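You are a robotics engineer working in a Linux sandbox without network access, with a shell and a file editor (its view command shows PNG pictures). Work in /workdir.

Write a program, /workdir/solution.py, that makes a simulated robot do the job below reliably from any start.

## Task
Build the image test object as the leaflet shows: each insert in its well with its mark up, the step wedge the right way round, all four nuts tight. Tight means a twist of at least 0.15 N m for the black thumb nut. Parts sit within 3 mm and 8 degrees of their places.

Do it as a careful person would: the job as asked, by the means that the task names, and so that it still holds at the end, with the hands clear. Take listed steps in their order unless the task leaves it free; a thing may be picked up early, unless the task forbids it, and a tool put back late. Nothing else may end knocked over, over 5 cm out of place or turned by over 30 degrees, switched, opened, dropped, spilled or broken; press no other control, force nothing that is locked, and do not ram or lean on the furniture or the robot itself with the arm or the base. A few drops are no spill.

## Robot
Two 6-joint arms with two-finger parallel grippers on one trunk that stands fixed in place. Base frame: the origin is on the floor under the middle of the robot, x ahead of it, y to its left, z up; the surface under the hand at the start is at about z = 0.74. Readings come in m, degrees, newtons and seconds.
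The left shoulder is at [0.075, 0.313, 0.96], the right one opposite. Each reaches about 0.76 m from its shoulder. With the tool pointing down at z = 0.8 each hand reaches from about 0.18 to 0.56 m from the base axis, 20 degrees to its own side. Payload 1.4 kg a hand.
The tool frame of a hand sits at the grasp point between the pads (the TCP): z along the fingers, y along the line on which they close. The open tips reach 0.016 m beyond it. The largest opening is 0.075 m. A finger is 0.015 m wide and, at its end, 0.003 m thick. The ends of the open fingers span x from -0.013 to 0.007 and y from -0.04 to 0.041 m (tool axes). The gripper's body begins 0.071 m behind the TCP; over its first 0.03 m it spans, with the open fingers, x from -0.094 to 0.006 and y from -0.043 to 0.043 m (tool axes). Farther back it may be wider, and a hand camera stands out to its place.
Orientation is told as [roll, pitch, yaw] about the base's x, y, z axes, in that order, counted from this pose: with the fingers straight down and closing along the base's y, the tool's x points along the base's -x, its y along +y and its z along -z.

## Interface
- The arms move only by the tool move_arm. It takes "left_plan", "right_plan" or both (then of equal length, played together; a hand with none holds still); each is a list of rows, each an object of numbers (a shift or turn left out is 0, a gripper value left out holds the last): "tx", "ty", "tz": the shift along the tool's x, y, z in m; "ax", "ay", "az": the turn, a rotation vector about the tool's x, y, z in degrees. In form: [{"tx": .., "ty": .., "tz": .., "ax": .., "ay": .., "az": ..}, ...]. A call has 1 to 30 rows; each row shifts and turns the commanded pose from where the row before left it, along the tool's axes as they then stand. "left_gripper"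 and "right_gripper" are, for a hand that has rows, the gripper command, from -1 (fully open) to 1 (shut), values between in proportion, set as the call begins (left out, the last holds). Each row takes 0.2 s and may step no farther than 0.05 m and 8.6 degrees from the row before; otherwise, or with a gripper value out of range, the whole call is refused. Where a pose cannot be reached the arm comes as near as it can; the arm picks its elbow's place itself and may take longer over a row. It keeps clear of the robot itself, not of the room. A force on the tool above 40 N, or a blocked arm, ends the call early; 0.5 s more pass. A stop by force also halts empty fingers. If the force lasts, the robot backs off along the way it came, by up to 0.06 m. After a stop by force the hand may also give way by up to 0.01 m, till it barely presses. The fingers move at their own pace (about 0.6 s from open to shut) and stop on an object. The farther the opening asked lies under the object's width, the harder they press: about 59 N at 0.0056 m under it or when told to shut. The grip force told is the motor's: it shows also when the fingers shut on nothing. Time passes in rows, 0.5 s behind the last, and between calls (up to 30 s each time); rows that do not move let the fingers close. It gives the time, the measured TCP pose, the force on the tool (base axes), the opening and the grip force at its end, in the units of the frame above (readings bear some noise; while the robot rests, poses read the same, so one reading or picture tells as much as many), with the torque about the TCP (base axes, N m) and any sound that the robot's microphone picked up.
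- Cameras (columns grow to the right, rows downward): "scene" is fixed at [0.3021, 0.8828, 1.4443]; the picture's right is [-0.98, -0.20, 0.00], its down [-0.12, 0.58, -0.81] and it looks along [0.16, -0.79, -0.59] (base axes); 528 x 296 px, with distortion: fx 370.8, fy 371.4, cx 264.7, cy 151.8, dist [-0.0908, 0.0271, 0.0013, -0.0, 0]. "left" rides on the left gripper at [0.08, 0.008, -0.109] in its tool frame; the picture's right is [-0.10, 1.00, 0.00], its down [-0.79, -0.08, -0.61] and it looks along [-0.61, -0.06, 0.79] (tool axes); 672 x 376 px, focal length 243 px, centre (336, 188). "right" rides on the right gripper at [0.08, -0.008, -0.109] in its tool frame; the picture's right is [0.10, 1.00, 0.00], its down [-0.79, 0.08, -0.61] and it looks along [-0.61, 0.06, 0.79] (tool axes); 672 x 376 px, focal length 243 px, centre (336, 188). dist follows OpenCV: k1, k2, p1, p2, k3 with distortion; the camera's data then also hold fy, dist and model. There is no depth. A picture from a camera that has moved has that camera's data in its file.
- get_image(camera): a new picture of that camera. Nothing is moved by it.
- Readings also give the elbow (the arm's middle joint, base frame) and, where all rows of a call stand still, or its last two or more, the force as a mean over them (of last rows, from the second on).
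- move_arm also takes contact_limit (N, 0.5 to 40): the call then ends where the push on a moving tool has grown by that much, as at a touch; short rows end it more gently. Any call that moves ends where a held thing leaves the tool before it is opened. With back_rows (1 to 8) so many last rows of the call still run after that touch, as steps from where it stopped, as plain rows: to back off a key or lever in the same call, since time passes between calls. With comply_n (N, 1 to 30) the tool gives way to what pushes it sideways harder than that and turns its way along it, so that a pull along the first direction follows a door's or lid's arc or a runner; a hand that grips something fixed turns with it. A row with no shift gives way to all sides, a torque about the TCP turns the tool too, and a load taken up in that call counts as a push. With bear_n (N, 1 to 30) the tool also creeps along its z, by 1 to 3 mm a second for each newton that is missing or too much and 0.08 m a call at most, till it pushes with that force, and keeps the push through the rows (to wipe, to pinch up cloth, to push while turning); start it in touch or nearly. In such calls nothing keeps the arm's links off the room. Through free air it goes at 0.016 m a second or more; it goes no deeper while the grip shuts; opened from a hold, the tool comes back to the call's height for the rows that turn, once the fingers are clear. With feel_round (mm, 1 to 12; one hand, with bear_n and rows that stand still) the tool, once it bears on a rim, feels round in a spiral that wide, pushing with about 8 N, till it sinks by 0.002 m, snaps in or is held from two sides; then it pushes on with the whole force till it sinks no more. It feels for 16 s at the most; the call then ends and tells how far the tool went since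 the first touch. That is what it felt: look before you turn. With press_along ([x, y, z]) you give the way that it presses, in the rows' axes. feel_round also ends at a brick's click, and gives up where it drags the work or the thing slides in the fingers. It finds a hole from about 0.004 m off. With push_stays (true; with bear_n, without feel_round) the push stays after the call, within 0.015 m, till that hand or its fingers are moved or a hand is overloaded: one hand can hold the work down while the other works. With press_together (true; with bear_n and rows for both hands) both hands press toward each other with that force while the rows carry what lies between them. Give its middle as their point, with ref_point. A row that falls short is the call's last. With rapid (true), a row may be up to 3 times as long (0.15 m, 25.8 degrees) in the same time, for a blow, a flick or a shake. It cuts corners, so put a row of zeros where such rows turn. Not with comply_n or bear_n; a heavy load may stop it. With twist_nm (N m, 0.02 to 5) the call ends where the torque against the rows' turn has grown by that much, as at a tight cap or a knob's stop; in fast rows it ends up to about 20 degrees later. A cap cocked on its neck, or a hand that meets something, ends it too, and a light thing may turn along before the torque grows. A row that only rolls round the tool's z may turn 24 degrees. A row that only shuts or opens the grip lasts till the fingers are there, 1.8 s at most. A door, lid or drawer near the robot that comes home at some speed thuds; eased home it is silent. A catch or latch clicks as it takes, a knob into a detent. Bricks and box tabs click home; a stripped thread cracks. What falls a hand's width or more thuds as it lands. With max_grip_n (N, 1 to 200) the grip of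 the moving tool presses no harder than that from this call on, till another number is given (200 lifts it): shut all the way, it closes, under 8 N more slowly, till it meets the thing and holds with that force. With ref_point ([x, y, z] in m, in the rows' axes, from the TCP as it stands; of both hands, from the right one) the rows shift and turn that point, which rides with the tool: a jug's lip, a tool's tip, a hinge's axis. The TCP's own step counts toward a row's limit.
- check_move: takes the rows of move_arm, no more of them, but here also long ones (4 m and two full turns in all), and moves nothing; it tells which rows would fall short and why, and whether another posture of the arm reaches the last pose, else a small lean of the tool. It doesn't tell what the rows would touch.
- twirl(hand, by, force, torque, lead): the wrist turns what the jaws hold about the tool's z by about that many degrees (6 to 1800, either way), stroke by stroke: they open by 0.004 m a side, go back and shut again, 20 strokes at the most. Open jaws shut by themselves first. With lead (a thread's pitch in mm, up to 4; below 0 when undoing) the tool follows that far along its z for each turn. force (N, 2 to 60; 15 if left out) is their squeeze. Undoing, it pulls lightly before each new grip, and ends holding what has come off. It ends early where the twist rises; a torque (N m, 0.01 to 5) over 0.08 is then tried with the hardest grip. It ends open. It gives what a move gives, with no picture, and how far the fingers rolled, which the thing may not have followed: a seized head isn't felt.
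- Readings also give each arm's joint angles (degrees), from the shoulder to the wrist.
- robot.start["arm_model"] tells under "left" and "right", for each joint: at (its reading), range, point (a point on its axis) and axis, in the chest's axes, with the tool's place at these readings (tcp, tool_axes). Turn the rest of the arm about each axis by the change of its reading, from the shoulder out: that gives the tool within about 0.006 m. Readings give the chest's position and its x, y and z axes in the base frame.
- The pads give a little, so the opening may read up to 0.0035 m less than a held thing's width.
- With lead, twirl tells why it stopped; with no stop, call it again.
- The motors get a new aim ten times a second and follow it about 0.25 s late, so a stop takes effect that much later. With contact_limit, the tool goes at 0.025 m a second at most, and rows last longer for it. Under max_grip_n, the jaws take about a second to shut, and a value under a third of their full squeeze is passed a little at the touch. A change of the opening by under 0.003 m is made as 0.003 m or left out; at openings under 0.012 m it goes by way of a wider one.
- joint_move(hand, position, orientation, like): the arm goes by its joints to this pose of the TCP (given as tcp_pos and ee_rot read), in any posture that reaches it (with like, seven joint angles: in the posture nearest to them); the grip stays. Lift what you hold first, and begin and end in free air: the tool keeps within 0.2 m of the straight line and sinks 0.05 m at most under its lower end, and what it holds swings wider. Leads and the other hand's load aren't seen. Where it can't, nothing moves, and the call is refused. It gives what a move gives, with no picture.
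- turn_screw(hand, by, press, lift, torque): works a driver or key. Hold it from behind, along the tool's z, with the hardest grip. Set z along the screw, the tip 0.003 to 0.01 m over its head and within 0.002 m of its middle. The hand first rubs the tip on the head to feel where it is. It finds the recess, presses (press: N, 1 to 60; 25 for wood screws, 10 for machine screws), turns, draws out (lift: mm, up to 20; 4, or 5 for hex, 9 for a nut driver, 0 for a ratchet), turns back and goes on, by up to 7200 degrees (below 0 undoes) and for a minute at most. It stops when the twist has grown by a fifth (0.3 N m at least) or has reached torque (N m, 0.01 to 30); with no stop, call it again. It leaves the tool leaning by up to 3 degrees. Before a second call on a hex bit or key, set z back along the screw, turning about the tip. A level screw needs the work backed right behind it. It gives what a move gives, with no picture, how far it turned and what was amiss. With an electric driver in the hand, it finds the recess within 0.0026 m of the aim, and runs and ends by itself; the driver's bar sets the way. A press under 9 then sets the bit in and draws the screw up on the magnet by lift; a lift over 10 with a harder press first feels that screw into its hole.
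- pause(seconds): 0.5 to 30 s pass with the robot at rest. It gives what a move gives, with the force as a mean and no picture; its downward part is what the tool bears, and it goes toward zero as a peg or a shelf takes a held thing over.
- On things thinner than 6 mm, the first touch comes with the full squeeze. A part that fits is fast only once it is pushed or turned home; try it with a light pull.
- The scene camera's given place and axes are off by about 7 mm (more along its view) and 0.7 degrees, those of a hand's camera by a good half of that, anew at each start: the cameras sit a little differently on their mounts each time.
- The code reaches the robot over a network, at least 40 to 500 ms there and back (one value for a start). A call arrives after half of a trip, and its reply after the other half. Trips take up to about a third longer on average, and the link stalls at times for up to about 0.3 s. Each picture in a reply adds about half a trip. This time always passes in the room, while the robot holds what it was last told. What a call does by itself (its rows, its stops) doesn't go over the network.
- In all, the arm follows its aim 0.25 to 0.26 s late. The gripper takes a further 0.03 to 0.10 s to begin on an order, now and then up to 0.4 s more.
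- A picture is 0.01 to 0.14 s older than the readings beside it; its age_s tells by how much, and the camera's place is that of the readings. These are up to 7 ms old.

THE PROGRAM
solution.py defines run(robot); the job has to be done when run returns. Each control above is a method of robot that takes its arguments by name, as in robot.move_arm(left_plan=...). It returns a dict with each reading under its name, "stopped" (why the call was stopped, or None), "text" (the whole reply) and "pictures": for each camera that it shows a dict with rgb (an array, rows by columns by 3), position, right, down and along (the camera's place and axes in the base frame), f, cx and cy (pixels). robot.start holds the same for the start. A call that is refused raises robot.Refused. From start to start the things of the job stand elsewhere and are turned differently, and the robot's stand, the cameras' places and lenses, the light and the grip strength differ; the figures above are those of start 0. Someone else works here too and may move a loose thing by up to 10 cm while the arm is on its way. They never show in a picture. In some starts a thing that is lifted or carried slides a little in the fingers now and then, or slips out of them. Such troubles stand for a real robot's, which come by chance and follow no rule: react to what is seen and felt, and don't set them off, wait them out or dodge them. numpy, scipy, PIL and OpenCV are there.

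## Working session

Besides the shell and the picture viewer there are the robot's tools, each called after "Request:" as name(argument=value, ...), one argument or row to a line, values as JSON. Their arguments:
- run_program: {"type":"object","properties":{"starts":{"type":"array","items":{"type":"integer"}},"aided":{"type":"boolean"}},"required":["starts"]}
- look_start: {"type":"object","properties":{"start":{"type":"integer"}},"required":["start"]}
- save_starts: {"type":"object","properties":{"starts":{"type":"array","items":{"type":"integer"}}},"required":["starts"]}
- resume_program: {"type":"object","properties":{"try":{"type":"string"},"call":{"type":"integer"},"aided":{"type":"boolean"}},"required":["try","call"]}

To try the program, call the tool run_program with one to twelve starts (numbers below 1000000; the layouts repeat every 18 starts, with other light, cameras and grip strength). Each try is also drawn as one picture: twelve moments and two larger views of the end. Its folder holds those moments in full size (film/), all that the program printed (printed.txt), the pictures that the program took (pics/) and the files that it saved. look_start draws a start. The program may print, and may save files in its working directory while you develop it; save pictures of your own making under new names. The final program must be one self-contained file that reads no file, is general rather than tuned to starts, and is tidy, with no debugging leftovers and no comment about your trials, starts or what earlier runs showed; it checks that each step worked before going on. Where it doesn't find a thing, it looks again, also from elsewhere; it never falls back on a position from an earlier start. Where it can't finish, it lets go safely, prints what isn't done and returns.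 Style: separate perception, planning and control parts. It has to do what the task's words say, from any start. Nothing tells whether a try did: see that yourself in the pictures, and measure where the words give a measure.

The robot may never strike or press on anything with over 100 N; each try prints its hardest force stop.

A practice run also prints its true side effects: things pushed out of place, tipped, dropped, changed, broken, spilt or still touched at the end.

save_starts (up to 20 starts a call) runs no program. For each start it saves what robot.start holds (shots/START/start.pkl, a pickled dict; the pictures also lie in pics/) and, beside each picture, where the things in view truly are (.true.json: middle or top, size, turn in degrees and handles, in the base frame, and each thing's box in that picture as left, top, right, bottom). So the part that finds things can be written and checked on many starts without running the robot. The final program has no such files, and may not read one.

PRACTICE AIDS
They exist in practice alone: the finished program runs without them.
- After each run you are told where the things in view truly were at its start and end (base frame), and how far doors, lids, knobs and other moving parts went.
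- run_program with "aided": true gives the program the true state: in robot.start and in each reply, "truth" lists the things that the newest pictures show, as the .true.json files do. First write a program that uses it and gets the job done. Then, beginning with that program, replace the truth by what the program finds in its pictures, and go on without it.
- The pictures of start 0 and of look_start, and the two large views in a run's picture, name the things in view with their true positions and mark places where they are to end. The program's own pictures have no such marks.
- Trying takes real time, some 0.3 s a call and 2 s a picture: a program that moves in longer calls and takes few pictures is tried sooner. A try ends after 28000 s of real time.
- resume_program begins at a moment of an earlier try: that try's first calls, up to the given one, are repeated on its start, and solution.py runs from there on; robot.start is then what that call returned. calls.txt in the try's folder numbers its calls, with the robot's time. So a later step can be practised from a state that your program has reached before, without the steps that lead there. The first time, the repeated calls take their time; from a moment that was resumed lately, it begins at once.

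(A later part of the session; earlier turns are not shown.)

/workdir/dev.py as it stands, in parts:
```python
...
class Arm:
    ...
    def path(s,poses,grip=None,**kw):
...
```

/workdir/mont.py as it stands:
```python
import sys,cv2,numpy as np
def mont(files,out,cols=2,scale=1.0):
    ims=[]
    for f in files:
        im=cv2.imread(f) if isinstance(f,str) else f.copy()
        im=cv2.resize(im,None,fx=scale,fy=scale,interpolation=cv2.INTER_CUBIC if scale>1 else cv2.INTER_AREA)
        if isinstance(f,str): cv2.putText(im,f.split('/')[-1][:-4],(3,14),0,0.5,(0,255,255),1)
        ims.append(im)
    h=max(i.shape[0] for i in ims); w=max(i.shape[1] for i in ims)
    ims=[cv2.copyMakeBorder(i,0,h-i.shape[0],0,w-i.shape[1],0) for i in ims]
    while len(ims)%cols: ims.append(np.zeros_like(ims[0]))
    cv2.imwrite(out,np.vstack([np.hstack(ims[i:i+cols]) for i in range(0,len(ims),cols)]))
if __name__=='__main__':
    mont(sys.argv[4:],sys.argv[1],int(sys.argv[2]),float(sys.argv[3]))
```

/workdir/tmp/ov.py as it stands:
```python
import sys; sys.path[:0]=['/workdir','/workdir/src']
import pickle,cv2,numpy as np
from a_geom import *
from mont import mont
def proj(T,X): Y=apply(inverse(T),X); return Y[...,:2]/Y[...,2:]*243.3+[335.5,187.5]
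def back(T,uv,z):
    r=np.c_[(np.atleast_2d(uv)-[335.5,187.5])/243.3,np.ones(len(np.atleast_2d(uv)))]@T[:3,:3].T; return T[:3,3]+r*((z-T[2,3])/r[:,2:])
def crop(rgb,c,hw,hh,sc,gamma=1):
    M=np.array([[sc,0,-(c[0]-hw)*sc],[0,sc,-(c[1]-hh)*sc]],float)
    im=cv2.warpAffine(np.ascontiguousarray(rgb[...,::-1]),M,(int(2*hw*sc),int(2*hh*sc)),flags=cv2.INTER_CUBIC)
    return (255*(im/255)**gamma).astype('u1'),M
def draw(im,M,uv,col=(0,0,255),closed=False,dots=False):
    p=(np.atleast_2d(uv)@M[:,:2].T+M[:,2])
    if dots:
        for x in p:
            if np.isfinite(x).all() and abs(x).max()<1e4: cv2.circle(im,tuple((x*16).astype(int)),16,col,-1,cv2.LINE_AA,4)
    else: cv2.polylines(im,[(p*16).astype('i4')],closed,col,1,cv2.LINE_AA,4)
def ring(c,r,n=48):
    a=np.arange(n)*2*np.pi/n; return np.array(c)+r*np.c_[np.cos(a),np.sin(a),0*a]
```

Request:
run_program(
  starts=[40020,42037,44054,46071,48088,50105,52122,54139,56156,58173,60190,62207],
)

```text
start 40020: the program ran to its end; ended at 1426 s after 592 calls; force stops 0; side effects: none; picture: runs/049_start40020/film.png
truly, at the start (base frame, m): pink insert plate middle [0.504, 0.044, 0.766], turned -93.0 degrees; blue fibre insert middle [0.551, 0.277, 0.758], turned -91.0 degrees; yellow speck insert middle [0.656, 0.34, 0.758], turned -91.0 degrees; green mass insert middle [0.601, 0.21, 0.758], turned -91.0 degrees; green mass insert middle [0.655, 0.274, 0.758], turned -91.0 degrees; blue fibre insert middle [0.604, 0.342, 0.758], turned -91.0 degrees; yellow speck insert middle [0.549, 0.211, 0.758], turned -91.0 degrees; yellow speck insert middle [0.603, 0.276, 0.758], turned -91.0 degrees; green mass insert middle [0.552, 0.343, 0.758], turned -91.0 degrees; blue fibre insert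 middle [0.653, 0.208, 0.758], turned -91.0 degrees; step wedge middle [0.446, 0.243, 0.758], turned -1.0 degrees; clear cover plate middle [0.561, -0.168, 0.753], turned -1.0 degrees; red contrast plug middle [0.33, -0.184, 0.751], turned 27.0 degrees; white spacer middle [0.501, 0.344, 0.753], turned -91.0 degrees; white spacer middle [0.499, 0.278, 0.753], turned -91.0 degrees; white spacer middle [0.497, 0.212, 0.753], turned -91.0 degrees
truly, at the end (base frame, m): pink insert plate middle [0.332, -0.028, 0.766], turned -93.0 degrees; blue fibre insert middle [0.373, 0.023, 0.764], turned -98.0 degrees; yellow speck insert middle [0.297, 0.028, 0.764], turned -165.0 degrees; green mass insert middle [0.369, -0.052, 0.764], turned -168.0 degrees; green mass insert middle [0.296, -0.009, 0.764], turned -168.0 degrees; blue fibre insert middle [0.293, -0.047, 0.764], turned 86.0 degrees; yellow speck insert middle [0.372, -0.015, 0.764], turned -98.0 degrees; yellow speck insert middle [0.331, -0.05, 0.764], turned -166.0 degrees; green mass insert middle [0.335, 0.026, 0.764], turned -116.0 degrees; blue fibre insert middle [0.333, -0.012, 0.764], turned -93.0 degrees; step wedge middle [0.329, -0.087, 0.764], turned -93.0 degrees; clear cover plate middle [0.332, -0.028, 0.788], turned 86.0 degrees; red contrast plug middle [0.332, -0.028, 0.795], turned 60.0 degrees; white spacer middle [0.273, -0.11, 0.77], turned -166.0 degrees; white spacer middle [0.381, -0.117, 0.77], turned -150.0 degrees; white spacer middle [0.392, 0.055, 0.77], turned -130.0 degrees
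Trying again: the yellow insert is not home in its seat.
The test object is built and its nuts are tight.

start 42037: the program ran to its end; ended at 1253 s after 579 calls; force stops 0; side effects: none; picture: runs/049_start42037/film.png
truly, at the start (base frame, m): pink insert plate middle [0.478, -0.064, 0.766], turned -81.0 degrees; blue fibre insert middle [0.545, 0.19, 0.758], turned -90.0 degrees; yellow speck insert middle [0.649, 0.256, 0.758], turned -90.0 degrees; green mass insert middle [0.597, 0.124, 0.758], turned -90.0 degrees; green mass insert middle [0.649, 0.19, 0.758], turned -90.0 degrees; blue fibre insert middle [0.597, 0.256, 0.758], turned -90.0 degrees; yellow speck insert middle [0.545, 0.124, 0.758], turned -90.0 degrees; yellow speck insert middle [0.597, 0.19, 0.758], turned -90.0 degrees; green mass insert middle [0.545, 0.256, 0.758], turned -90.0 degrees; blue fibre insert middle [0.649, 0.124, 0.758], turned -90.0 degrees; step wedge middle [0.441, 0.154, 0.758], turned 0.0 degrees; clear cover plate middle [0.545, -0.276, 0.753], turned 0.0 degrees; red contrast plug middle [0.319, -0.384, 0.751], turned 58.0 degrees; white spacer middle [0.493, 0.256, 0.753], turned -90.0 degrees; white spacer middle [0.493, 0.19, 0.753], turned -90.0 degrees; white spacer middle [0.493, 0.124, 0.753], turned -90.0 degrees
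truly, at the end (base frame, m): pink insert plate middle [0.342, 0.006, 0.766], turned -81.0 degrees; blue fibre insert middle [0.371, 0.066, 0.764], turned -76.0 degrees; yellow speck insert middle [0.296, 0.053, 0.764], turned -150.0 degrees; green mass insert middle [0.383, -0.009, 0.764], turned -155.0 degrees; green mass insert middle [0.302, 0.016, 0.764], turned -151.0 degrees; blue fibre insert middle [0.308, -0.021, 0.764], turned 97.0 degrees; yellow speck insert middle [0.377, 0.028, 0.764], turned -8.0 degrees; yellow speck insert middle [0.345, -0.016, 0.764], turned -157.0 degrees; green mass insert middle [0.334, 0.059, 0.764], turned 115.0 degrees; blue fibre insert middle [0.339, 0.023, 0.764], turned -78.0 degrees; step wedge middle [0.351, -0.052, 0.764], turned -81.0 degrees; clear cover plate middle [0.343, 0.007, 0.788], turned 99.0 degrees; red contrast plug middle [0.343, 0.007, 0.795], turned 122.0 degrees; white spacer middle [0.303, -0.087, 0.77], turned -172.0 degrees; white spacer middle [0.409, -0.069, 0.77], turned -24.0 degrees; white spacer middle [0.275, 0.083, 0.77], turned -168.0 degrees
The test object is built and its nuts are tight.

start 44054: the program ran to its end; ended at 1378 s after 601 calls; force stops 0; side effects: none; picture: runs/049_start44054/film.png
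truly, at the start (base frame, m): pink insert plate middle [0.457, -0.084, 0.766], turned -162.0 degrees; blue fibre insert middle [0.547, 0.166, 0.758], turned -86.0 degrees; yellow speck insert middle [0.646, 0.239, 0.758], turned -86.0 degrees; green mass insert middle [0.604, 0.104, 0.758], turned -86.0 degrees; green mass insert middle [0.651, 0.174, 0.758], turned -86.0 degrees; blue fibre insert middle [0.594, 0.236, 0.758], turned -86.0 degrees; yellow speck insert middle [0.552, 0.1, 0.758], turned -86.0 degrees; yellow speck insert middle [0.599, 0.17, 0.758], turned -86.0 degrees; green mass insert middle [0.542, 0.232, 0.758], turned -86.0 degrees; blue fibre insert middle [0.655, 0.108, 0.758], turned -86.0 degrees; step wedge middle [0.446, 0.123, 0.758], turned 4.0 degrees; clear cover plate middle [0.545, -0.276, 0.753], turned 0.0 degrees; red contrast plug middle [0.304, -0.333, 0.751], turned -118.0 degrees; white spacer middle [0.49, 0.228, 0.753], turned -86.0 degrees; white spacer middle [0.495, 0.162, 0.753], turned -86.0 degrees; white spacer middle [0.5, 0.096, 0.753], turned -86.0 degrees
truly, at the end (base frame, m): pink insert plate middle [0.325, -0.021, 0.766], turned -92.0 degrees; blue fibre insert middle [0.365, 0.031, 0.764], turned -93.0 degrees; yellow speck insert middle [0.289, 0.034, 0.764], turned -172.0 degrees; green mass insert middle [0.362, -0.045, 0.764], turned -160.0 degrees; green mass insert middle [0.287, -0.004, 0.764], turned -160.0 degrees; blue fibre insert middle [0.286, -0.042, 0.764], turned -92.0 degrees; yellow speck insert middle [0.364, -0.007, 0.764], turned 50.0 degrees; yellow speck insert middle [0.323, -0.043, 0.764], turned -170.0 degrees; green mass insert middle [0.327, 0.033, 0.764], turned -105.0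 degrees; blue fibre insert middle [0.326, -0.005, 0.764], turned -92.0 degrees; step wedge middle [0.322, -0.081, 0.764], turned -92.0 degrees; clear cover plate middle [0.324, -0.021, 0.788], turned 88.0 degrees; red contrast plug middle [0.324, -0.021, 0.795], turned -49.0 degrees; white spacer middle [0.267, -0.105, 0.77], turned -123.0 degrees; white spacer middle [0.375, -0.109, 0.77], turned 146.0 degrees; white spacer middle [0.274, 0.067, 0.77], turned -53.0 degrees
Trying again: the blue insert is not home in its seat.
Trying again: the step wedge is not where it was.
The test object is built and its nuts are tight.

start 46071: the program ran to its end; ended at 1277 s after 577 calls; force stops 0; side effects: none; picture: runs/049_start46071/film.png
truly, at the start (base frame, m): pink insert plate middle [0.467, -0.003, 0.766], turned -78.0 degrees; blue fibre insert middle [0.545, 0.24, 0.758], turned -90.0 degrees; yellow speck insert middle [0.649, 0.306, 0.758], turned -90.0 degrees; green mass insert middle [0.597, 0.174, 0.758], turned -90.0 degrees; green mass insert middle [0.649, 0.24, 0.758], turned -90.0 degrees; blue fibre insert middle [0.597, 0.306, 0.758], turned -90.0 degrees; yellow speck insert middle [0.545, 0.174, 0.758], turned -90.0 degrees; yellow speck insert middle [0.597, 0.24, 0.758], turned -90.0 degrees; green mass insert middle [0.545, 0.306, 0.758], turned -90.0 degrees; blue fibre insert middle [0.649, 0.174, 0.758], turned -90.0 degrees; step wedge middle [0.441, 0.204, 0.758], turned 0.0 degrees; clear cover plate middle [0.551, -0.211, 0.753], turned -2.0 degrees; red contrast plug middle [0.444, -0.315, 0.755], turned -92.0 degrees; white spacer middle [0.493, 0.306, 0.753], turned -90.0 degrees; white spacer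 middle [0.493, 0.24, 0.753], turned -90.0 degrees; white spacer middle [0.493, 0.174, 0.753], turned -90.0 degrees
truly, at the end (base frame, m): pink insert plate middle [0.338, -0.004, 0.766], turned -77.0 degrees; blue fibre insert middle [0.363, 0.056, 0.764], turned -79.0 degrees; yellow speck insert middle [0.289, 0.04, 0.764], turned -150.0 degrees; green mass insert middle [0.379, -0.017, 0.764], turned -145.0 degrees; green mass insert middle [0.298, 0.002, 0.764], turned -167.0 degrees; blue fibre insert middle [0.306, -0.034, 0.764], turned 104.0 degrees; yellow speck insert middle [0.371, 0.02, 0.764], turned -149.0 degrees; yellow speck insert middle [0.343, -0.026, 0.764], turned -150.0 degrees; green mass insert middle [0.327, 0.048, 0.764], turned 120.0 degrees; blue fibre insert middle [0.335, 0.011, 0.764], turned -72.0 degrees; step wedge middle [0.351, -0.062, 0.764], turned 103.0 degrees; clear cover plate middle [0.338, -0.005, 0.788], turned 103.0 degrees; red contrast plug middle [0.338, -0.005, 0.795], turned -43.0 degrees; white spacer middle [0.305, -0.1, 0.77], turned -113.0 degrees; white spacer middle [0.266, 0.067, 0.77], turned -129.0 degrees; white spacer middle [0.372, 0.091, 0.77], turned -113.0 degrees
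The test object is built and its nuts are tight.

start 48088: the program ran to its end; ended at 1206 s after 581 calls; force stops 0; side effects: none; picture: runs/049_start48088/film.png
truly, at the start (base frame, m): pink insert plate middle [0.45, -0.059, 0.766], turned 86.0 degrees; blue fibre insert middle [0.545, 0.19, 0.758], turned -90.0 degrees; yellow speck insert middle [0.649, 0.256, 0.758], turned -90.0 degrees; green mass insert middle [0.597, 0.124, 0.758], turned -90.0 degrees; green mass insert middle [0.649, 0.19, 0.758], turned -90.0 degrees; blue fibre insert middle [0.597, 0.256, 0.758], turned -90.0 degrees; yellow speck insert middle [0.545, 0.124, 0.758], turned -90.0 degrees; yellow speck insert middle [0.597, 0.19, 0.758], turned -90.0 degrees; green mass insert middle [0.545, 0.256, 0.758], turned -90.0 degrees; blue fibre insert middle [0.649, 0.124, 0.758], turned -90.0 degrees; step wedge middle [0.441, 0.154, 0.758], turned 0.0 degrees; clear cover plate middle [0.55, -0.277, 0.753], turned 3.0 degrees; red contrast plug middle [0.323, -0.352, 0.751], turned -147.0 degrees; white spacer middle [0.493, 0.256, 0.753], turned -90.0 degrees; white spacer middle [0.493, 0.19, 0.753], turned -90.0 degrees; white spacer middle [0.493, 0.124, 0.753], turned -90.0 degrees
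truly, at the end (base frame, m): pink insert plate middle [0.328, -0.016, 0.766], turned 96.0 degrees; blue fibre insert middle [0.295, -0.073, 0.764], turned -88.0 degrees; yellow speck insert middle [0.37, -0.066, 0.764], turned -119.0 degrees; green mass insert middle [0.288, 0.002, 0.764], turned -138.0 degrees; green mass insert middle [0.367, -0.028, 0.764], turned -151.0 degrees; blue fibre insert middle [0.363, 0.009, 0.764], turned -83.0 degrees; yellow speck insert middle [0.292, -0.035, 0.764], turned -50.0 degrees; yellow speck insert middle [0.325, 0.006, 0.764], turned -120.0 degrees; green mass insert middle [0.333, -0.069, 0.764], turned -100.0 degrees; blue fibre insert middle [0.33, -0.032, 0.764], turned -78.0 degrees; step wedge middle [0.322, 0.043, 0.764], turned 96.0 degrees; clear cover plate middle [0.328, -0.016, 0.788], turned -85.0 degrees; red contrast plug middle [0.328, -0.016, 0.795], turned -105.0 degrees; white spacer middle [0.373, 0.075, 0.77], turned -120.0 degrees; white spacer middle [0.266, 0.065, 0.77], turned -133.0 degrees; white spacer middle [0.39, -0.096, 0.77], turned -116.0 degrees
The test object is built and its nuts are tight.

start 50105: the program ran to its end; ended at 1335 s after 592 calls; force stops 0; side effects: none; picture: runs/049_start50105/film.png
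truly, at the start (base frame, m): pink insert plate middle [0.472, 0.034, 0.766], turned -105.0 degrees; blue fibre insert middle [0.545, 0.29, 0.758], turned -90.0 degrees; yellow speck insert middle [0.649, 0.356, 0.758], turned -90.0 degrees; green mass insert middle [0.597, 0.224, 0.758], turned -90.0 degrees; green mass insert middle [0.649, 0.29, 0.758], turned -90.0 degrees; blue fibre insert middle [0.597, 0.356, 0.758], turned -90.0 degrees; yellow speck insert middle [0.545, 0.224, 0.758], turned -90.0 degrees; yellow speck insert middle [0.597, 0.29, 0.758], turned -90.0 degrees; green mass insert middle [0.545, 0.356, 0.758], turned -90.0 degrees; blue fibre insert middle [0.649, 0.224, 0.758], turned -90.0 degrees; step wedge middle [0.441, 0.254, 0.758], turned 0.0 degrees; clear cover plate middle [0.545, -0.176, 0.753], turned 0.0 degrees; red contrast plug middle [0.345, -0.203, 0.751], turned 143.0 degrees; white spacer middle [0.493, 0.356, 0.753], turned -90.0 degrees; white spacer middle [0.493, 0.29, 0.753], turned -90.0 degrees; white spacer middle [0.493, 0.224, 0.753], turned -90.0 degrees
truly, at the end (base frame, m): pink insert plate middle [0.34, -0.005, 0.766], turned -84.0 degrees; blue fibre insert middle [0.373, 0.053, 0.764], turned -89.0 degrees; yellow speck insert middle [0.297, 0.046, 0.764], turned -146.0 degrees; green mass insert middle [0.38, -0.023, 0.764], turned -164.0 degrees; green mass insert middle [0.301, 0.007, 0.764], turned -166.0 degrees; blue fibre insert middle [0.305, -0.03, 0.764], turned 94.0 degrees; yellow speck insert middle [0.376, 0.015, 0.764], turned -5.0 degrees; yellow speck insert middle [0.343, -0.026, 0.764], turned -155.0 degrees; green mass insert middle [0.334, 0.049, 0.764], turned 110.0 degrees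; blue fibre insert middle [0.338, 0.011, 0.764], turned -81.0 degrees; step wedge middle [0.346, -0.063, 0.764], turned -84.0 degrees; clear cover plate middle [0.339, -0.004, 0.788], turned 96.0 degrees; red contrast plug middle [0.34, -0.004, 0.795], turned 165.0 degrees; white spacer middle [0.296, -0.096, 0.77], turned -152.0 degrees; white spacer middle [0.403, -0.084, 0.77], turned 134.0 degrees; white spacer middle [0.277, 0.076, 0.77], turned -114.0 degrees
Trying again: the nut is not tight yet.
The test object is built and its nuts are tight.

start 52122: the program ran to its end; ended at 1262 s after 580 calls; force stops 0; side effects: none; picture: runs/049_start52122/film.png
truly, at the start (base frame, m): pink insert plate middle [0.477, 0.081, 0.766], turned 33.0 degrees; blue fibre insert middle [0.545, 0.336, 0.758], turned -90.0 degrees; yellow speck insert middle [0.65, 0.402, 0.758], turned -90.0 degrees; green mass insert middle [0.597, 0.27, 0.758], turned -90.0 degrees; green mass insert middle [0.649, 0.336, 0.758], turned -90.0 degrees; blue fibre insert middle [0.598, 0.402, 0.758], turned -90.0 degrees; yellow speck insert middle [0.545, 0.27, 0.758], turned -90.0 degrees; yellow speck insert middle [0.597, 0.336, 0.758], turned -90.0 degrees; green mass insert middle [0.546, 0.402, 0.758], turned -90.0 degrees; blue fibre insert middle [0.649, 0.27, 0.758], turned -90.0 degrees; step wedge middle [0.441, 0.301, 0.758], turned 0.0 degrees; clear cover plate middle [0.545, -0.126, 0.753], turned 0.0 degrees; red contrast plug middle [0.42, -0.255, 0.755], turned 78.0 degrees; white spacer middle [0.494, 0.403, 0.753], turned -90.0 degrees; white spacer middle [0.493, 0.337, 0.753], turned -90.0 degrees; white spacer middle [0.493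, 0.271, 0.753], turned -90.0 degrees
truly, at the end (base frame, m): pink insert plate middle [0.311, -0.009, 0.766], turned 93.0 degrees; blue fibre insert middle [0.275, -0.064, 0.764], turned -93.0 degrees; yellow speck insert middle [0.351, -0.061, 0.764], turned -123.0 degrees; green mass insert middle [0.272, 0.012, 0.764], turned -178.0 degrees; green mass insert middle [0.349, -0.023, 0.764], turned -177.0 degrees; blue fibre insert middle [0.348, 0.015, 0.764], turned -100.0 degrees; yellow speck insert middle [0.273, -0.026, 0.764], turned 165.0 degrees; yellow speck insert middle [0.31, 0.013, 0.764], turned 165.0 degrees; green mass insert middle [0.313, -0.062, 0.764], turned 175.0 degrees; blue fibre insert middle [0.311, -0.025, 0.764], turned -84.0 degrees; step wedge middle [0.308, 0.05, 0.764], turned 93.0 degrees; clear cover plate middle [0.312, -0.009, 0.788], turned 93.0 degrees; red contrast plug middle [0.312, -0.01, 0.795], turned 100.0 degrees; white spacer middle [0.361, 0.08, 0.77], turned -141.0 degrees; white spacer middle [0.253, 0.075, 0.77], turned -158.0 degrees; white spacer middle [0.368, -0.092, 0.77], turned -143.0 degrees
Trying again: the spacer is not where it was.
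The test object is built and its nuts are tight.

start 54139: the program ran to its end; ended at 1360 s after 590 calls; force stops 0; side effects: none; picture: runs/049_start54139/film.png
truly, at the start (base frame, m): pink insert plate middle [0.485, 0.04, 0.766], turned -101.0 degrees; blue fibre insert middle [0.542, 0.288, 0.758], turned -92.0 degrees; yellow speck insert middle [0.648, 0.351, 0.758], turned -92.0 degrees; green mass insert middle [0.592, 0.221, 0.758], turned -92.0 degrees; green mass insert middle [0.646, 0.285, 0.758], turned -92.0 degrees; blue fibre insert middle [0.596, 0.353, 0.758], turned -92.0 degrees; yellow speck insert middle [0.54, 0.222, 0.758], turned -92.0 degrees; yellow speck insert middle [0.594, 0.287, 0.758], turned -92.0 degrees; green mass insert middle [0.544, 0.354, 0.758], turned -92.0 degrees; blue fibre insert middle [0.644, 0.219, 0.758], turned -92.0 degrees; step wedge middle [0.437, 0.255, 0.758], turned -2.0 degrees; clear cover plate middle [0.545, -0.176, 0.753], turned 0.0 degrees; red contrast plug middle [0.357, -0.199, 0.751], turned -97.0 degrees; white spacer middle [0.492, 0.356, 0.753], turned -92.0 degrees; white spacer middle [0.49, 0.29, 0.753], turned -92.0 degrees; white spacer middle [0.488, 0.224, 0.753], turned -92.0 degrees
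truly, at the end (base frame, m): pink insert plate middle [0.326, -0.023, 0.766], turned -90.0 degrees; blue fibre insert middle [0.364, 0.03, 0.764], turned -101.0 degrees; yellow speck insert middle [0.288, 0.031, 0.764], turned -150.0 degrees; green mass insert middle [0.364, -0.046, 0.764], turned -144.0 degrees; green mass insert middle [0.288, -0.007, 0.764], turned -166.0 degrees; blue fibre insert middle [0.288, -0.046, 0.764], turned 85.0 degrees; yellow speck insert middle [0.364, -0.007, 0.764], turned 126.0 degrees; yellow speck insert middle [0.326, -0.046, 0.764], turned -167.0 degrees; green mass insert middle [0.326, 0.03, 0.764], turned -125.0 degrees; blue fibre insert middle [0.326, -0.008, 0.764], turned -93.0 degrees; step wedge middle [0.326, -0.082, 0.764], turned -90.0 degrees; clear cover plate middle [0.325, -0.022, 0.788], turned -90.0 degrees; red contrast plug middle [0.324, -0.023, 0.795], turned -79.0 degrees; white spacer middle [0.27, -0.109, 0.77], turned -164.0 degrees; white spacer middle [0.379, -0.11, 0.77], turned 124.0 degrees; white spacer middle [0.272, 0.063, 0.77], turned -122.0 degrees
The test object is built and its nuts are tight.

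start 56156: the program ran to its end; ended at 1370 s after 613 calls; force stops 0; side effects: none; picture: runs/049_start56156/film.png
truly, at the start (base frame, m): pink insert plate middle [0.454, -0.053, 0.766], turned 90.0 degrees; blue fibre insert middle [0.545, 0.19, 0.758], turned -90.0 degrees; yellow speck insert middle [0.649, 0.256, 0.758], turned -90.0 degrees; green mass insert middle [0.597, 0.124, 0.758], turned -90.0 degrees; green mass insert middle [0.649, 0.19, 0.758], turned -90.0 degrees; blue fibre insert middle [0.597, 0.256, 0.758], turned -90.0 degrees; yellow speck insert middle [0.545, 0.124, 0.758], turned -90.0 degrees; yellow speck insert middle [0.597, 0.19, 0.758], turned -90.0 degrees; green mass insert middle [0.545, 0.256, 0.758], turned -90.0 degrees; blue fibre insert middle [0.649, 0.124, 0.758], turned -90.0 degrees; step wedge middle [0.441, 0.154, 0.758], turned 0.0 degrees; clear cover plate middle [0.545, -0.276, 0.753], turned 0.0 degrees; red contrast plug middle [0.392, -0.306, 0.751], turned -173.0 degrees; white spacer middle [0.493, 0.256, 0.753], turned -90.0 degrees; white spacer middle [0.493, 0.19, 0.753], turned -90.0 degrees; white spacer middle [0.493, 0.124, 0.753], turned -90.0 degrees
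truly, at the end (base frame, m): pink insert plate middle [0.323, 0.002, 0.766], turned 101.0 degrees; blue fibre insert middle [0.295, -0.058, 0.764], turned -79.0 degrees; yellow speck insert middle [0.371, -0.043, 0.764], turned -114.0 degrees; green mass insert middle [0.282, 0.017, 0.764], turned -153.0 degrees; green mass insert middle [0.363, -0.006, 0.764], turned -151.0 degrees; blue fibre insert middle [0.356, 0.031, 0.764], turned -80.0 degrees; yellow speck insert middle [0.288, -0.021, 0.764], turned -114.0 degrees; yellow speck insert middle [0.318, 0.024, 0.764], turned 174.0 degrees; green mass insert middle [0.333, -0.051, 0.764], turned -79.0 degrees; blue fibre insert middle [0.325, -0.014, 0.764], turned -71.0 degrees; step wedge middle [0.312, 0.06, 0.764], turned 101.0 degrees; clear cover plate middle [0.322, 0.003, 0.788], turned -79.0 degrees; red contrast plug middle [0.322, 0.002, 0.795], turned -126.0 degrees; white spacer middle [0.359, 0.097, 0.77], turned -133.0 degrees; white spacer middle [0.253, 0.077, 0.77], turned -119.0 degrees; white spacer middle [0.392, -0.072, 0.77], turned -146.0 degrees
Trying again: the blue insert is not where it was.
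Trying again: the nut is not tight yet.
The test object is built and its nuts are tight.

start 58173: the program ran to its end; ended at 1467 s after 609 calls; force stops 0; side effects: none; picture: runs/049_start58173/film.png
truly, at the start (base frame, m): pink insert plate middle [0.494, -0.076, 0.766], turned -93.0 degrees; blue fibre insert middle [0.545, 0.19, 0.758], turned -90.0 degrees; yellow speck insert middle [0.649, 0.256, 0.758], turned -90.0 degrees; green mass insert middle [0.597, 0.124, 0.758], turned -90.0 degrees; green mass insert middle [0.649, 0.19, 0.758], turned -90.0 degrees; blue fibre insert middle [0.597, 0.256, 0.758], turned -90.0 degrees; yellow speck insert middle [0.545, 0.124, 0.758], turned -90.0 degrees; yellow speck insert middle [0.597, 0.19, 0.758], turned -90.0 degrees; green mass insert middle [0.545, 0.256, 0.758], turned -90.0 degrees; blue fibre insert middle [0.649, 0.124, 0.758], turned -90.0 degrees; step wedge middle [0.441, 0.154, 0.758], turned 0.0 degrees; clear cover plate middle [0.545, -0.281, 0.753], turned -3.0 degrees; red contrast plug middle [0.307, -0.36, 0.751], turned -179.0 degrees; white spacer middle [0.493, 0.256, 0.753], turned -90.0 degrees; white spacer middle [0.493, 0.19, 0.753], turned -90.0 degrees; white spacer middle [0.493, 0.124, 0.753], turned -90.0 degrees
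truly, at the end (base frame, m): pink insert plate middle [0.333, -0.012, 0.766], turned -84.0 degrees; blue fibre insert middle [0.365, 0.046, 0.764], turned -79.0 degrees; yellow speck insert middle [0.29, 0.038, 0.764], turned -156.0 degrees; green mass insert middle [0.374, -0.029, 0.764], turned -105.0 degrees; green mass insert middle [0.294, 0.0, 0.764], turned -139.0 degrees; blue fibre insert middle [0.298, -0.038, 0.764], turned -83.0 degrees; yellow speck insert middle [0.369, 0.008, 0.764], turned -155.0 degrees; yellow speck insert middle [0.336, -0.033, 0.764], turned -156.0 degrees; green mass insert middle [0.327, 0.042, 0.764], turned 129.0 degrees; blue fibre insert middle [0.332, 0.004, 0.764], turned -81.0 degrees; step wedge middle [0.34, -0.071, 0.764], turned -84.0 degrees; clear cover plate middle [0.334, -0.013, 0.788], turned -84.0 degrees; red contrast plug middle [0.333, -0.013, 0.795], turned -119.0 degrees; white spacer middle [0.289, -0.103, 0.77], turned -139.0 degrees; white spacer middle [0.397, -0.092, 0.77], turned -30.0 degrees; white spacer middle [0.271, 0.068, 0.77], turned -136.0 degrees
Trying again: the blue insert is not where it was.
Trying again: stopped in row 4 (left hand): the held thing left the tool.
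Trying again: the spacer did not go in.
The test object is built and its nuts are tight.

start 60190: the program ran to its end; ended at 1460 s after 595 calls; force stops 0; side effects: none; picture: runs/049_start60190/film.png
truly, at the start (base frame, m): pink insert plate middle [0.508, 0.04, 0.766], turned -106.0 degrees; blue fibre insert middle [0.549, 0.284, 0.758], turned -89.0 degrees; yellow speck insert middle [0.652, 0.351, 0.758], turned -89.0 degrees; green mass insert middle [0.602, 0.218, 0.758], turned -89.0 degrees; green mass insert middle [0.653, 0.285, 0.758], turned -89.0 degrees; blue fibre insert middle [0.6, 0.35, 0.758], turned -89.0 degrees; yellow speck insert middle [0.55, 0.218, 0.758], turned -89.0 degrees; yellow speck insert middle [0.601, 0.284, 0.758], turned -89.0 degrees; green mass insert middle [0.548, 0.35, 0.758], turned -89.0 degrees; blue fibre insert middle [0.654, 0.219, 0.758], turned -89.0 degrees; step wedge middle [0.445, 0.246, 0.758], turned 1.0 degrees; clear cover plate middle [0.545, -0.176, 0.753], turned 0.0 degrees; red contrast plug middle [0.33, -0.315, 0.751], turned 53.0 degrees; white spacer middle [0.496, 0.349, 0.753], turned -89.0 degrees; white spacer middle [0.497, 0.283, 0.753], turned -89.0 degrees; white spacer middle [0.498, 0.217, 0.753], turned -89.0 degrees
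truly, at the end (base frame, m): pink insert plate middle [0.36, -0.009, 0.766], turned -77.0 degrees; blue fibre insert middle [0.385, 0.052, 0.764], turned -73.0 degrees; yellow speck insert middle [0.31, 0.034, 0.764], turned -147.0 degrees; green mass insert middle [0.402, -0.022, 0.764], turned -166.0 degrees; green mass insert middle [0.319, -0.003, 0.764], turned -166.0 degrees; blue fibre insert middle [0.328, -0.039, 0.764], turned 104.0 degrees; yellow speck insert middle [0.393, 0.015, 0.764], turned -5.0 degrees; yellow speck insert middle [0.365, -0.031, 0.764], turned -149.0 degrees; green mass insert middle [0.348, 0.043, 0.764], turned 179.0 degrees; blue fibre insert middle [0.356, 0.006, 0.764], turned -78.0 degrees; step wedge middle [0.373, -0.067, 0.764], turned -77.0 degrees; clear cover plate middle [0.36, -0.01, 0.788], turned -77.0 degrees; red contrast plug middle [0.36, -0.01, 0.795], turned 103.0 degrees; white spacer middle [0.327, -0.106, 0.77], turned -148.0 degrees; white spacer middle [0.432, -0.081, 0.77], turned -132.0 degrees; white spacer middle [0.288, 0.062, 0.77], turned -146.0 degrees
Trying again: the spacer did not go in.
The test object is built and its nuts are tight.

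start 62207: the program ran to its end; ended at 1422 s after 585 calls; force stops 0; side effects: none; picture: runs/049_start62207/film.png
truly, at the start (base frame, m): pink insert plate middle [0.491, 0.016, 0.766], turned 161.0 degrees; blue fibre insert middle [0.545, 0.24, 0.758], turned -90.0 degrees; yellow speck insert middle [0.649, 0.306, 0.758], turned -90.0 degrees; green mass insert middle [0.597, 0.174, 0.758], turned -90.0 degrees; green mass insert middle [0.649, 0.24, 0.758], turned -90.0 degrees; blue fibre insert middle [0.597, 0.306, 0.758], turned -90.0 degrees; yellow speck insert middle [0.545, 0.174, 0.758], turned -90.0 degrees; yellow speck insert middle [0.597, 0.24, 0.758], turned -90.0 degrees; green mass insert middle [0.545, 0.306, 0.758], turned -90.0 degrees; blue fibre insert middle [0.649, 0.174, 0.758], turned -90.0 degrees; step wedge middle [0.441, 0.204, 0.758], turned 0.0 degrees; clear cover plate middle [0.537, -0.2, 0.753], turned 0.0 degrees; red contrast plug middle [0.357, -0.276, 0.751], turned 29.0 degrees; white spacer middle [0.493, 0.306, 0.753], turned -90.0 degrees; white spacer middle [0.493, 0.24, 0.753], turned -90.0 degrees; white spacer middle [0.493, 0.174, 0.753], turned -90.0 degrees
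truly, at the end (base frame, m): pink insert plate middle [0.355, -0.003, 0.766], turned 102.0 degrees; blue fibre insert middle [0.329, -0.064, 0.764], turned 101.0 degrees; yellow speck insert middle [0.404, -0.048, 0.764], turned -108.0 degrees; green mass insert middle [0.313, 0.01, 0.764], turned -150.0 degrees; green mass insert middle [0.396, -0.011, 0.764], turned -165.0 degrees; blue fibre insert middle [0.387, 0.026, 0.764], turned -76.0 degrees; yellow speck insert middle [0.322, -0.027, 0.764], turned 174.0 degrees; yellow speck insert middle [0.351, 0.018, 0.764], turned 174.0 degrees; green mass insert middle [0.366, -0.056, 0.764], turned 136.0 degrees; blue fibre insert middle [0.358, -0.019, 0.764], turned -79.0 degrees; step wedge middle [0.342, 0.054, 0.764], turned 102.0 degrees; clear cover plate middle [0.356, -0.003, 0.788], turned 102.0 degrees; red contrast plug middle [0.356, -0.004, 0.795], turned 77.0 degrees; white spacer middle [0.391, 0.092, 0.77], turned -114.0 degrees; white spacer middle [0.284, 0.069, 0.77], turned -149.0 degrees; white spacer middle [0.426, -0.076, 0.77], turned -115.0 degrees
Trying again: the blue insert is not where it was.
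Trying again: stopped in row 7 (right hand): the held thing left the tool.
The test object is built and its nuts are tight.
```

```bash
cd /workdir; ls runs/049_start46071 | head; ls runs/049_start46071/pics | grep png | tr '\n' ' ' | cut -c1-2200; echo; cat tmp/q7.py; cat tmp/u3.py
```

```text
calls.txt
film
film.png
pics
printed.txt
solution.py
000_left.png 000_right.png 000_scene.png 006_right.png 007_right.png 009_right.png 012_right.png 014_right.png 017_right.png 019_right.png 022_right.png 024_right.png 027_right.png 029_right.png 032_right.png 034_right.png 038_left.png 039_left.png 042_left.png 044_left.png 047_left.png 050_left.png 052_left.png 055_left.png 057_left.png 060_left.png 062_left.png 065_left.png 069_right.png 072_right.png 080_right.png 084_left.png 087_left.png 089_left.png 091_left.png 094_left.png 096_left.png 101_left.png 108_left.png 111_left.png 116_left.png 125_left.png 128_left.png 134_left.png 140_left.png 143_left.png 147_left.png 155_left.png 158_left.png 162_left.png 170_left.png 173_left.png 177_left.png 185_left.png 187_left.png 192_left.png 198_left.png 200_left.png 206_left.png 213_left.png 215_left.png 219_left.png 227_left.png 230_left.png 235_left.png 240_left.png 249_left.png 251_left.png 256_left.png 263_left.png 265_left.png 270_left.png 277_left.png 279_left.png 284_left.png 291_left.png 293_left.png 298_left.png 305_left.png 308_right.png 310_right.png 312_right.png 315_right.png 317_right.png 320_right.png 324_right.png 331_right.png 333_right.png 337_right.png 348_right.png 393_right.png 396_right.png 406_right.png 410_right.png 421_right.png 457_right.png 460_right.png 470_right.png 481_left.png 486_left.png 497_left.png 533_left.png 536_left.png 546_right.png 556_right.png 560_right.png 571_right.png 606_right.png 610_right.png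 619_right.png 623_right.png 629_right.png 

from dl import *
# q7 cols scale RUN:call,call ... whole pictures
ims=[]
for a in sys.argv[3:]:
    r,cs=a.split(':'); D=load(r)
    for c in cs.split(','):
        l=next(l for l in D['log'] if l['call']==int(c)); im=cv2.resize(l['rgb'][:290,110:560],None,fx=float(sys.argv[2]),fy=float(sys.argv[2])).copy(); cv2.putText(im,r[9:]+':'+c,(3,14),0,.5,(255,255,0)); ims.append(im)
mont(ims,'tmp/m.png',int(sys.argv[1]),1)
import sys,glob,cv2,json,numpy as np
sys.path.insert(0,'tmp')
from ov import mont
# u3 RUN: the last own picture of each try of a run
ims=[]
for d in sorted(glob.glob('runs/%s_*'%sys.argv[1])):
    f=sorted(glob.glob(d+'/pics/*.png'),key=lambda f:int(f.split('/')[-1].split('_')[0]))[-1]
    im=cv2.resize(cv2.imread(f)[:330,90:600],None,fx=.75,fy=.75,interpolation=cv2.INTER_AREA)
    cv2.putText(im,d[9:],(3,12),0,.45,(255,255,0)); ims.append(im)
mont(ims,'tmp/m.png',4,1)
```

```bash
cd /workdir && sed -n 1,143p devlog.py
```

```text
"""Development-only logging and checkpoints."""
import pickle, time, sys, os, cv2, numpy as np
from i_job import *
import i_job
np.set_printoptions(precision=1,suppress=True,linewidth=200)
LOG=[]; MOVES=[]; CALLS=[0]; LAST={}; MM=np.array([1e3]*3+[1]*3); TXT=open('dev.txt','a',buffering=1)
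NAMES={'fibre':BLUE,'speck':YELLOW,'mass':GREEN,'spacer':SPACER,'nut':NUT,'plug':PLUG,'wedge':WEDGE,'cover':COVER}
def kind_of(t): return next((k for n,k in NAMES.items() if n in t['name']),None)
def note(*a): print('[%d %.0fs]'%(CALLS[0],LAST.get('clock',0)),*a,file=TXT)
class Spy:
    def __init__(s,r): s.r=r; s.start=r.start; s.Refused=r.Refused
    def __getattr__(s,n):
        f=getattr(s.r,n)
        def g(**k):
            CALLS[0]+=1; d=f(**k); LAST[n]=d
            if 'clock' in d: LAST['clock']=d['clock']
            if n!='get_image': MOVES.append(dict(call=CALLS[0],n=n,tag=tag(4,5),k={a:(len(b) if 'plan' in a else b) for a,b in k.items()},d={a:b for a,b in d.items() if a not in('pictures','truth')}))
            if d.get('stopped'): note('STOPPED',d['stopped'])
            if 'heard' in d.get('text','').lower() or 'sound' in d.get('text','').lower(): note('SOUND',[l for l in d['text'].splitlines() if 'heard' in l.lower() or 'sound' in l.lower()])
            return d
        return g
def tag(skip,n=2):
    f=sys._getframe(1); out=[]
    while f:
        if f.f_code.co_filename.endswith(('i_job.py','h_arm.py')): out.append(f.f_code.co_name)
        f=f.f_back
    return '<'.join(out[:n])
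def wrap_method(cls,name,after,before=None):
    old=getattr(cls,name)
    def new(s,*a,**k):
        b=before(s,*a,**k) if before else None
        r=old(s,*a,**k); after(s,r,b,*a,**k); return r
    setattr(cls,name,new)
def after_look(s,v,b,*a):
    d=LAST['get_image']; v.index=len(LOG)
    LOG.append(dict(tag=tag(1),h=s.hand,q=s.joints,w=s.width,png=cv2.imencode('.png',d['pictures'][s.hand]['rgb'])[1],f=v.focal,cam=v.camera,tool=s.tool,gains=s.gains,errors=s.model.errors,truth=d.get('truth'),call=CALLS[0],clock=LAST.get('clock'),held=s.held and s.held.kind.name,grip=s.grip,plate=JOB[0].bench.plate,filled=[JOB[0].bench.seats.index(x) for x in JOB[0].bench.filled]))
wrap_method(Arm,'look',after_look)
JOB=[None]
def truth_plate():
    for t in LAST['get_image'].get('truth') or []:
        if 'insert plate' in t['name']: LAST['tp']=flat_pose(*t['centre'][:2],PLATE_TOP,t['yaw'])
    return LAST.get('tp')
def after_track(s,f,b,v,*a):
    tp=truth_plate(); LOG[-1]['fit']=f and f.pose
    note(' plate',tag(1),f and 'n%d q%.2f'%(f.support,f.quality),f and b is not None and 'd'+str(difference(f.pose,b)*MM),f and tp is not None and 'err'+str(difference(f.pose,tp)*MM) or '')
wrap_method(Bench,'track_plate',after_track,lambda s,*a:s.plate)
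def after_confirm(s,ok,b,v,p):
    T=[t for t in LAST['get_image'].get('truth') or [] if kind_of(t) is p.kind]
    note(' confirm',p.kind.name,ok,'d',difference(p.pose,b)*MM,'err',min([(p.pose[:3,3]-t['centre'])*1e3 for t in T],key=np.linalg.norm,default=None))
wrap_method(Bench,'confirm',after_confirm,lambda s,v,p:p.pose)
BS=[None]
import h_arm,e_bench
def bs(*a,**k): BS[0]=best_sighting(*a,**k); return BS[0]
h_arm.best_sighting=bs; e_bench.best_sighting=bs
def sg(): return 'q%.2f c%.2f s%.2f'%(BS[0].quality,BS[0].colour,BS[0].share)
class Sg(Sighting):
    def __init__(s,*a,**k):
        Sighting.__init__(s,*a,**k)
        if BS[0] is None or s.score>BS[0].score: BS[0]=s
h_arm.Sighting=Sg
def before_held(s,v): BS[0]=None; return s.grip
def after_held(s,r,b,v): LOG[-1]['grip2']=s.grip; note(' held',sg(),'d',difference(s.grip,b)*MM)
wrap_method(Arm,'find_held',after_held,before_held)
def after_height(s,h,b,v,seat):
    y='' if h is None or not seat.kind.symmetry else 'yaw %.1f'%wrap(yaw_of(h),seat.kind.symmetry); h=None if h is None else h[2,3]
    tp=truth_plate(); e=''
    T=[t for t in LAST['get_image'].get('truth') or [] if kind_of(t) is seat.kind]
    if T and tp is not None:
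        e=min([difference(inverse(tp)@flat_pose(*t['centre'],t['yaw']),seat.frame)*MM for t in T],key=lambda d:np.linalg.norm(d[:3])); e[5]=wrap(e[5],seat.kind.symmetry or 1e-3); e=e[[0,1,2,5]]
    note(' height',h and '%.1f'%(h*1e3),y,sg(),'true',e)
wrap_method(Bench,'lodging',after_height)
def after_play(s,r,b,path,*a,**k):
    t=tag(1,3); FR.append(dict(t=t,h=s.hand,path=np.array([b[1]]+path),lags=b[0],q=s.joints,k=k,load=s.held and s.held.kind.weight))
    if 'look_at' in t or 'park' in t: return
    if ('screw' in t or 'press<put' in t) and s.held and s.held.kind is NUT and os.path.exists('/workdir/tmp/drift'): drift(s)
    note('  move',t,len(path),'miss',difference(s.tool,s.model.tool(path[-1]))*MM,'w%.1f'%(s.width*1e3),'z%.1f'%(s.tool[2,3]*1e3))
FR=[]
def drift(arm):
    arm.look(); tp=truth_plate(); T=LAST['get_image'].get('truth') or []; ch=['  .']*6
    for t in T:
        for i,s in enumerate(leaflet()[:6]):
            if kind_of(t) is s.kind and np.linalg.norm(apply(inverse(tp),t['centre'])-s.frame[:3,3])<.005: ch[i]='%3d'%round(wrap(t['yaw']-yaw_of(tp),s.kind.symmetry))
    note('  drift',*ch,'plate',tp[:2,3]*1e3,round(yaw_of(tp)),'F',arm.reply[arm.hand+'_contact_force'])
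wrap_method(Arm,'play',after_play,lambda s,*a,**k:(s.lags.copy(),s.joints))
wrap_method(Arm,'close',lambda s,r,b,*a:note('  close w%.1f'%(s.width*1e3),s.reply[s.hand+'_gripper_force']))
def contact(s,arm,seat,tool,*a): note('  CONTACT',seat.kind.name,'%.1f'%((arm.tool[2,3]-tool(seat.depth)[2,3])*1e3),'off',(arm.tool-tool())[:2,3]*1e3)
wrap_method(Job,'sink',lambda s,r,b,arm,seat,tool:note('  SUNK',r,(arm.tool-tool())[:3,3]*1e3),contact)
wrap_method(Job,'search',lambda s,r,b,k,n:note('searched',k.name,[(p.pose[:3,3]*100,round(lean_of(p.pose)),round(p.evidence,1)) for p in s.bench.likeliest(k)]))
i_job.print=lambda *a:note('PRINT',*a)
wrap_method(Job,'pull_tight',lambda s,r,b,arm,f:note('TIGHT strokes',sum('twist_nm' in m['k'] for m in MOVES)))
wrap_method(Job,'screw',lambda s,r,b,*a:note('THREADED',r),contact)
wrap_method(Job,'tour',lambda s,r,b,arm:note('tour',arm.hand,len(r),'misfit %.2f'%arm.model.misfit,arm.model.errors/arm.model.SPREADS))
def cg(*a):
    c=(choose_grasp if len(a)==5 else choose_righting)(*a); note('grasp',round(lean_of(a[2].pose)),a[2].kind.name,a[2].pose[:3,3]*100,c and ('RL'[c[0].side>0],round(180-lean_of(c[1])),c[2] is not None and c[2][:2,3]*100)); return c
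i_job.choose_grasp=cg; i_job.choose_righting=cg
class P(pickle.Pickler):
    def persistent_id(s,o):
        if isinstance(o,Kind) and o in KINDS: return 'K%d'%KINDS.index(o)
        if isinstance(o,Spy): return 'R'
class U(pickle.Unpickler):
    def persistent_load(s,i): return s.robot if i=='R' else KINDS[int(i[1:])]
def checkpoint(job,k):
    keep={p:p.views for p in job.bench.parts}
    for p in keep: p.views=[]
    with open('ck%02d.pkl'%k,'wb') as f: P(f).dump((job,CALLS[0]))
    for p in keep: p.views=keep[p]
    note('CHECKPOINT',k,'call',CALLS[0],'cpu %.0f'%time.process_time())
def restore(path,robot):
    u=U(open(path,'rb')); u.robot=robot; job,CALLS[0]=u.load(); b=job.bench; n=[b.seats.index(x) for x in b.filled]; b.seats=leaflet(); b.filled=[b.seats[i] for i in n]; job.done=list(b.filled)
    for a in job.arms.values():
        a.adrift=True; m=a.model
        if not hasattr(m,'known'): m.known=[(s,levelled(m.camera(t[-1][0])@t[-1][1],PLATE_TOP)) for t in m.tours for s in t]
    g=b.ground
    if not hasattr(g,'green'): d=g.__dict__; g.green,g.grey,g.seen=d.pop('bare')*1,d.pop('tray')*1,g.seen*1
    job.berth=getattr(job,'berth',b.plate if n else None)
    for p in b.parts: p.doubts=getattr(p,'doubts',0); p.seat=None
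    if max([p.evidence for p in b.parts],default=0)>20:
        for p in b.parts: p.evidence/=50
        for k in KINDS:
            for p in [p for p in b.parts if p.kind is k and p not in b.likeliest(k)]: p.doubt()
    return job
C_OLD=[0]
def save(**k):
    pickle.dump(dict(log=[],moves=MOVES,fr=FR,**k),open('log.pkl','wb'))
    for i in range(0,len(LOG),60): pickle.dump(LOG[i:i+60],open('views%02d.pkl'%(i//60),'wb'))

def final(job):
    """true errors of all seats, from the newest truth of each"""
    out=[]
    for cam in ('scene',): LAST['get_image']=job.active.robot.get_image(camera=cam)
    note('DONE',len(job.done))
def probe(job):
    for seat in job.bench.seats[15:19]:
        frame,blocks=job.bench.plate@seat.frame,job.bench.blocks()
        arm=job.use(job.arms[min(job.arms,key=lambda m:stroke(m,frame,blocks)[0])])
        with job.at_nut(arm,seat,.5) as (_,frame,_):
            arm.close(200); t0=arm.tool; out=[]
            for a in (1,2,3,4,5,6,8,10,13,16):
                arm.trace([rolls(t0,frame,a)[-1]]*2,relax=False); out.append('%.1f:%.2f'%(difference(arm.tool,t0)[5],-arm.reply[arm.hand+'_wrist_torque'][2]))
            note('PROBE',*out)

# ---- chaos: practice drops and plate moves
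CH={'drops':set(),'move':None,'step':0,'rng':None}
```

```bash
cd /workdir && cat > tmp/u4.py <<'EOF'
import sys,glob,cv2,json,numpy as np
sys.path.insert(0,'tmp')
from ov import mont
# u4 RUN cols scale n,n,n: own pictures of an unaided try
ims=[]
for n in sys.argv[4].split(','):
    f=glob.glob('runs/%s/pics/%03d_*.png'%(sys.argv[1],int(n)))[0]; s=float(sys.argv[3])
    im=cv2.resize(cv2.imread(f)[:330,90:600],None,fx=s,fy=s,interpolation=cv2.INTER_AREA)
    cv2.putText(im,n,(3,12),0,.45,(255,255,0)); ims.append(im)
mont(ims,'tmp/m.png',int(sys.argv[2]),1)
EOF
python3 tmp/u4.py 049_start46071 3 1 219,227,230,235,240,249; cat runs/049_start46071/pics/230_left.json | head -c 900
```

```text
{"position": [0.429, 0.1297, 0.9092], "right": [-0.9916, 0.1285, 0.0076], "down": [0.1076, 0.795, 0.597], "along": [0.0706, 0.5929, -0.8022], "f": 243.3, "cx": 336.0, "cy": 188.0, "age_s": 0.028}
```

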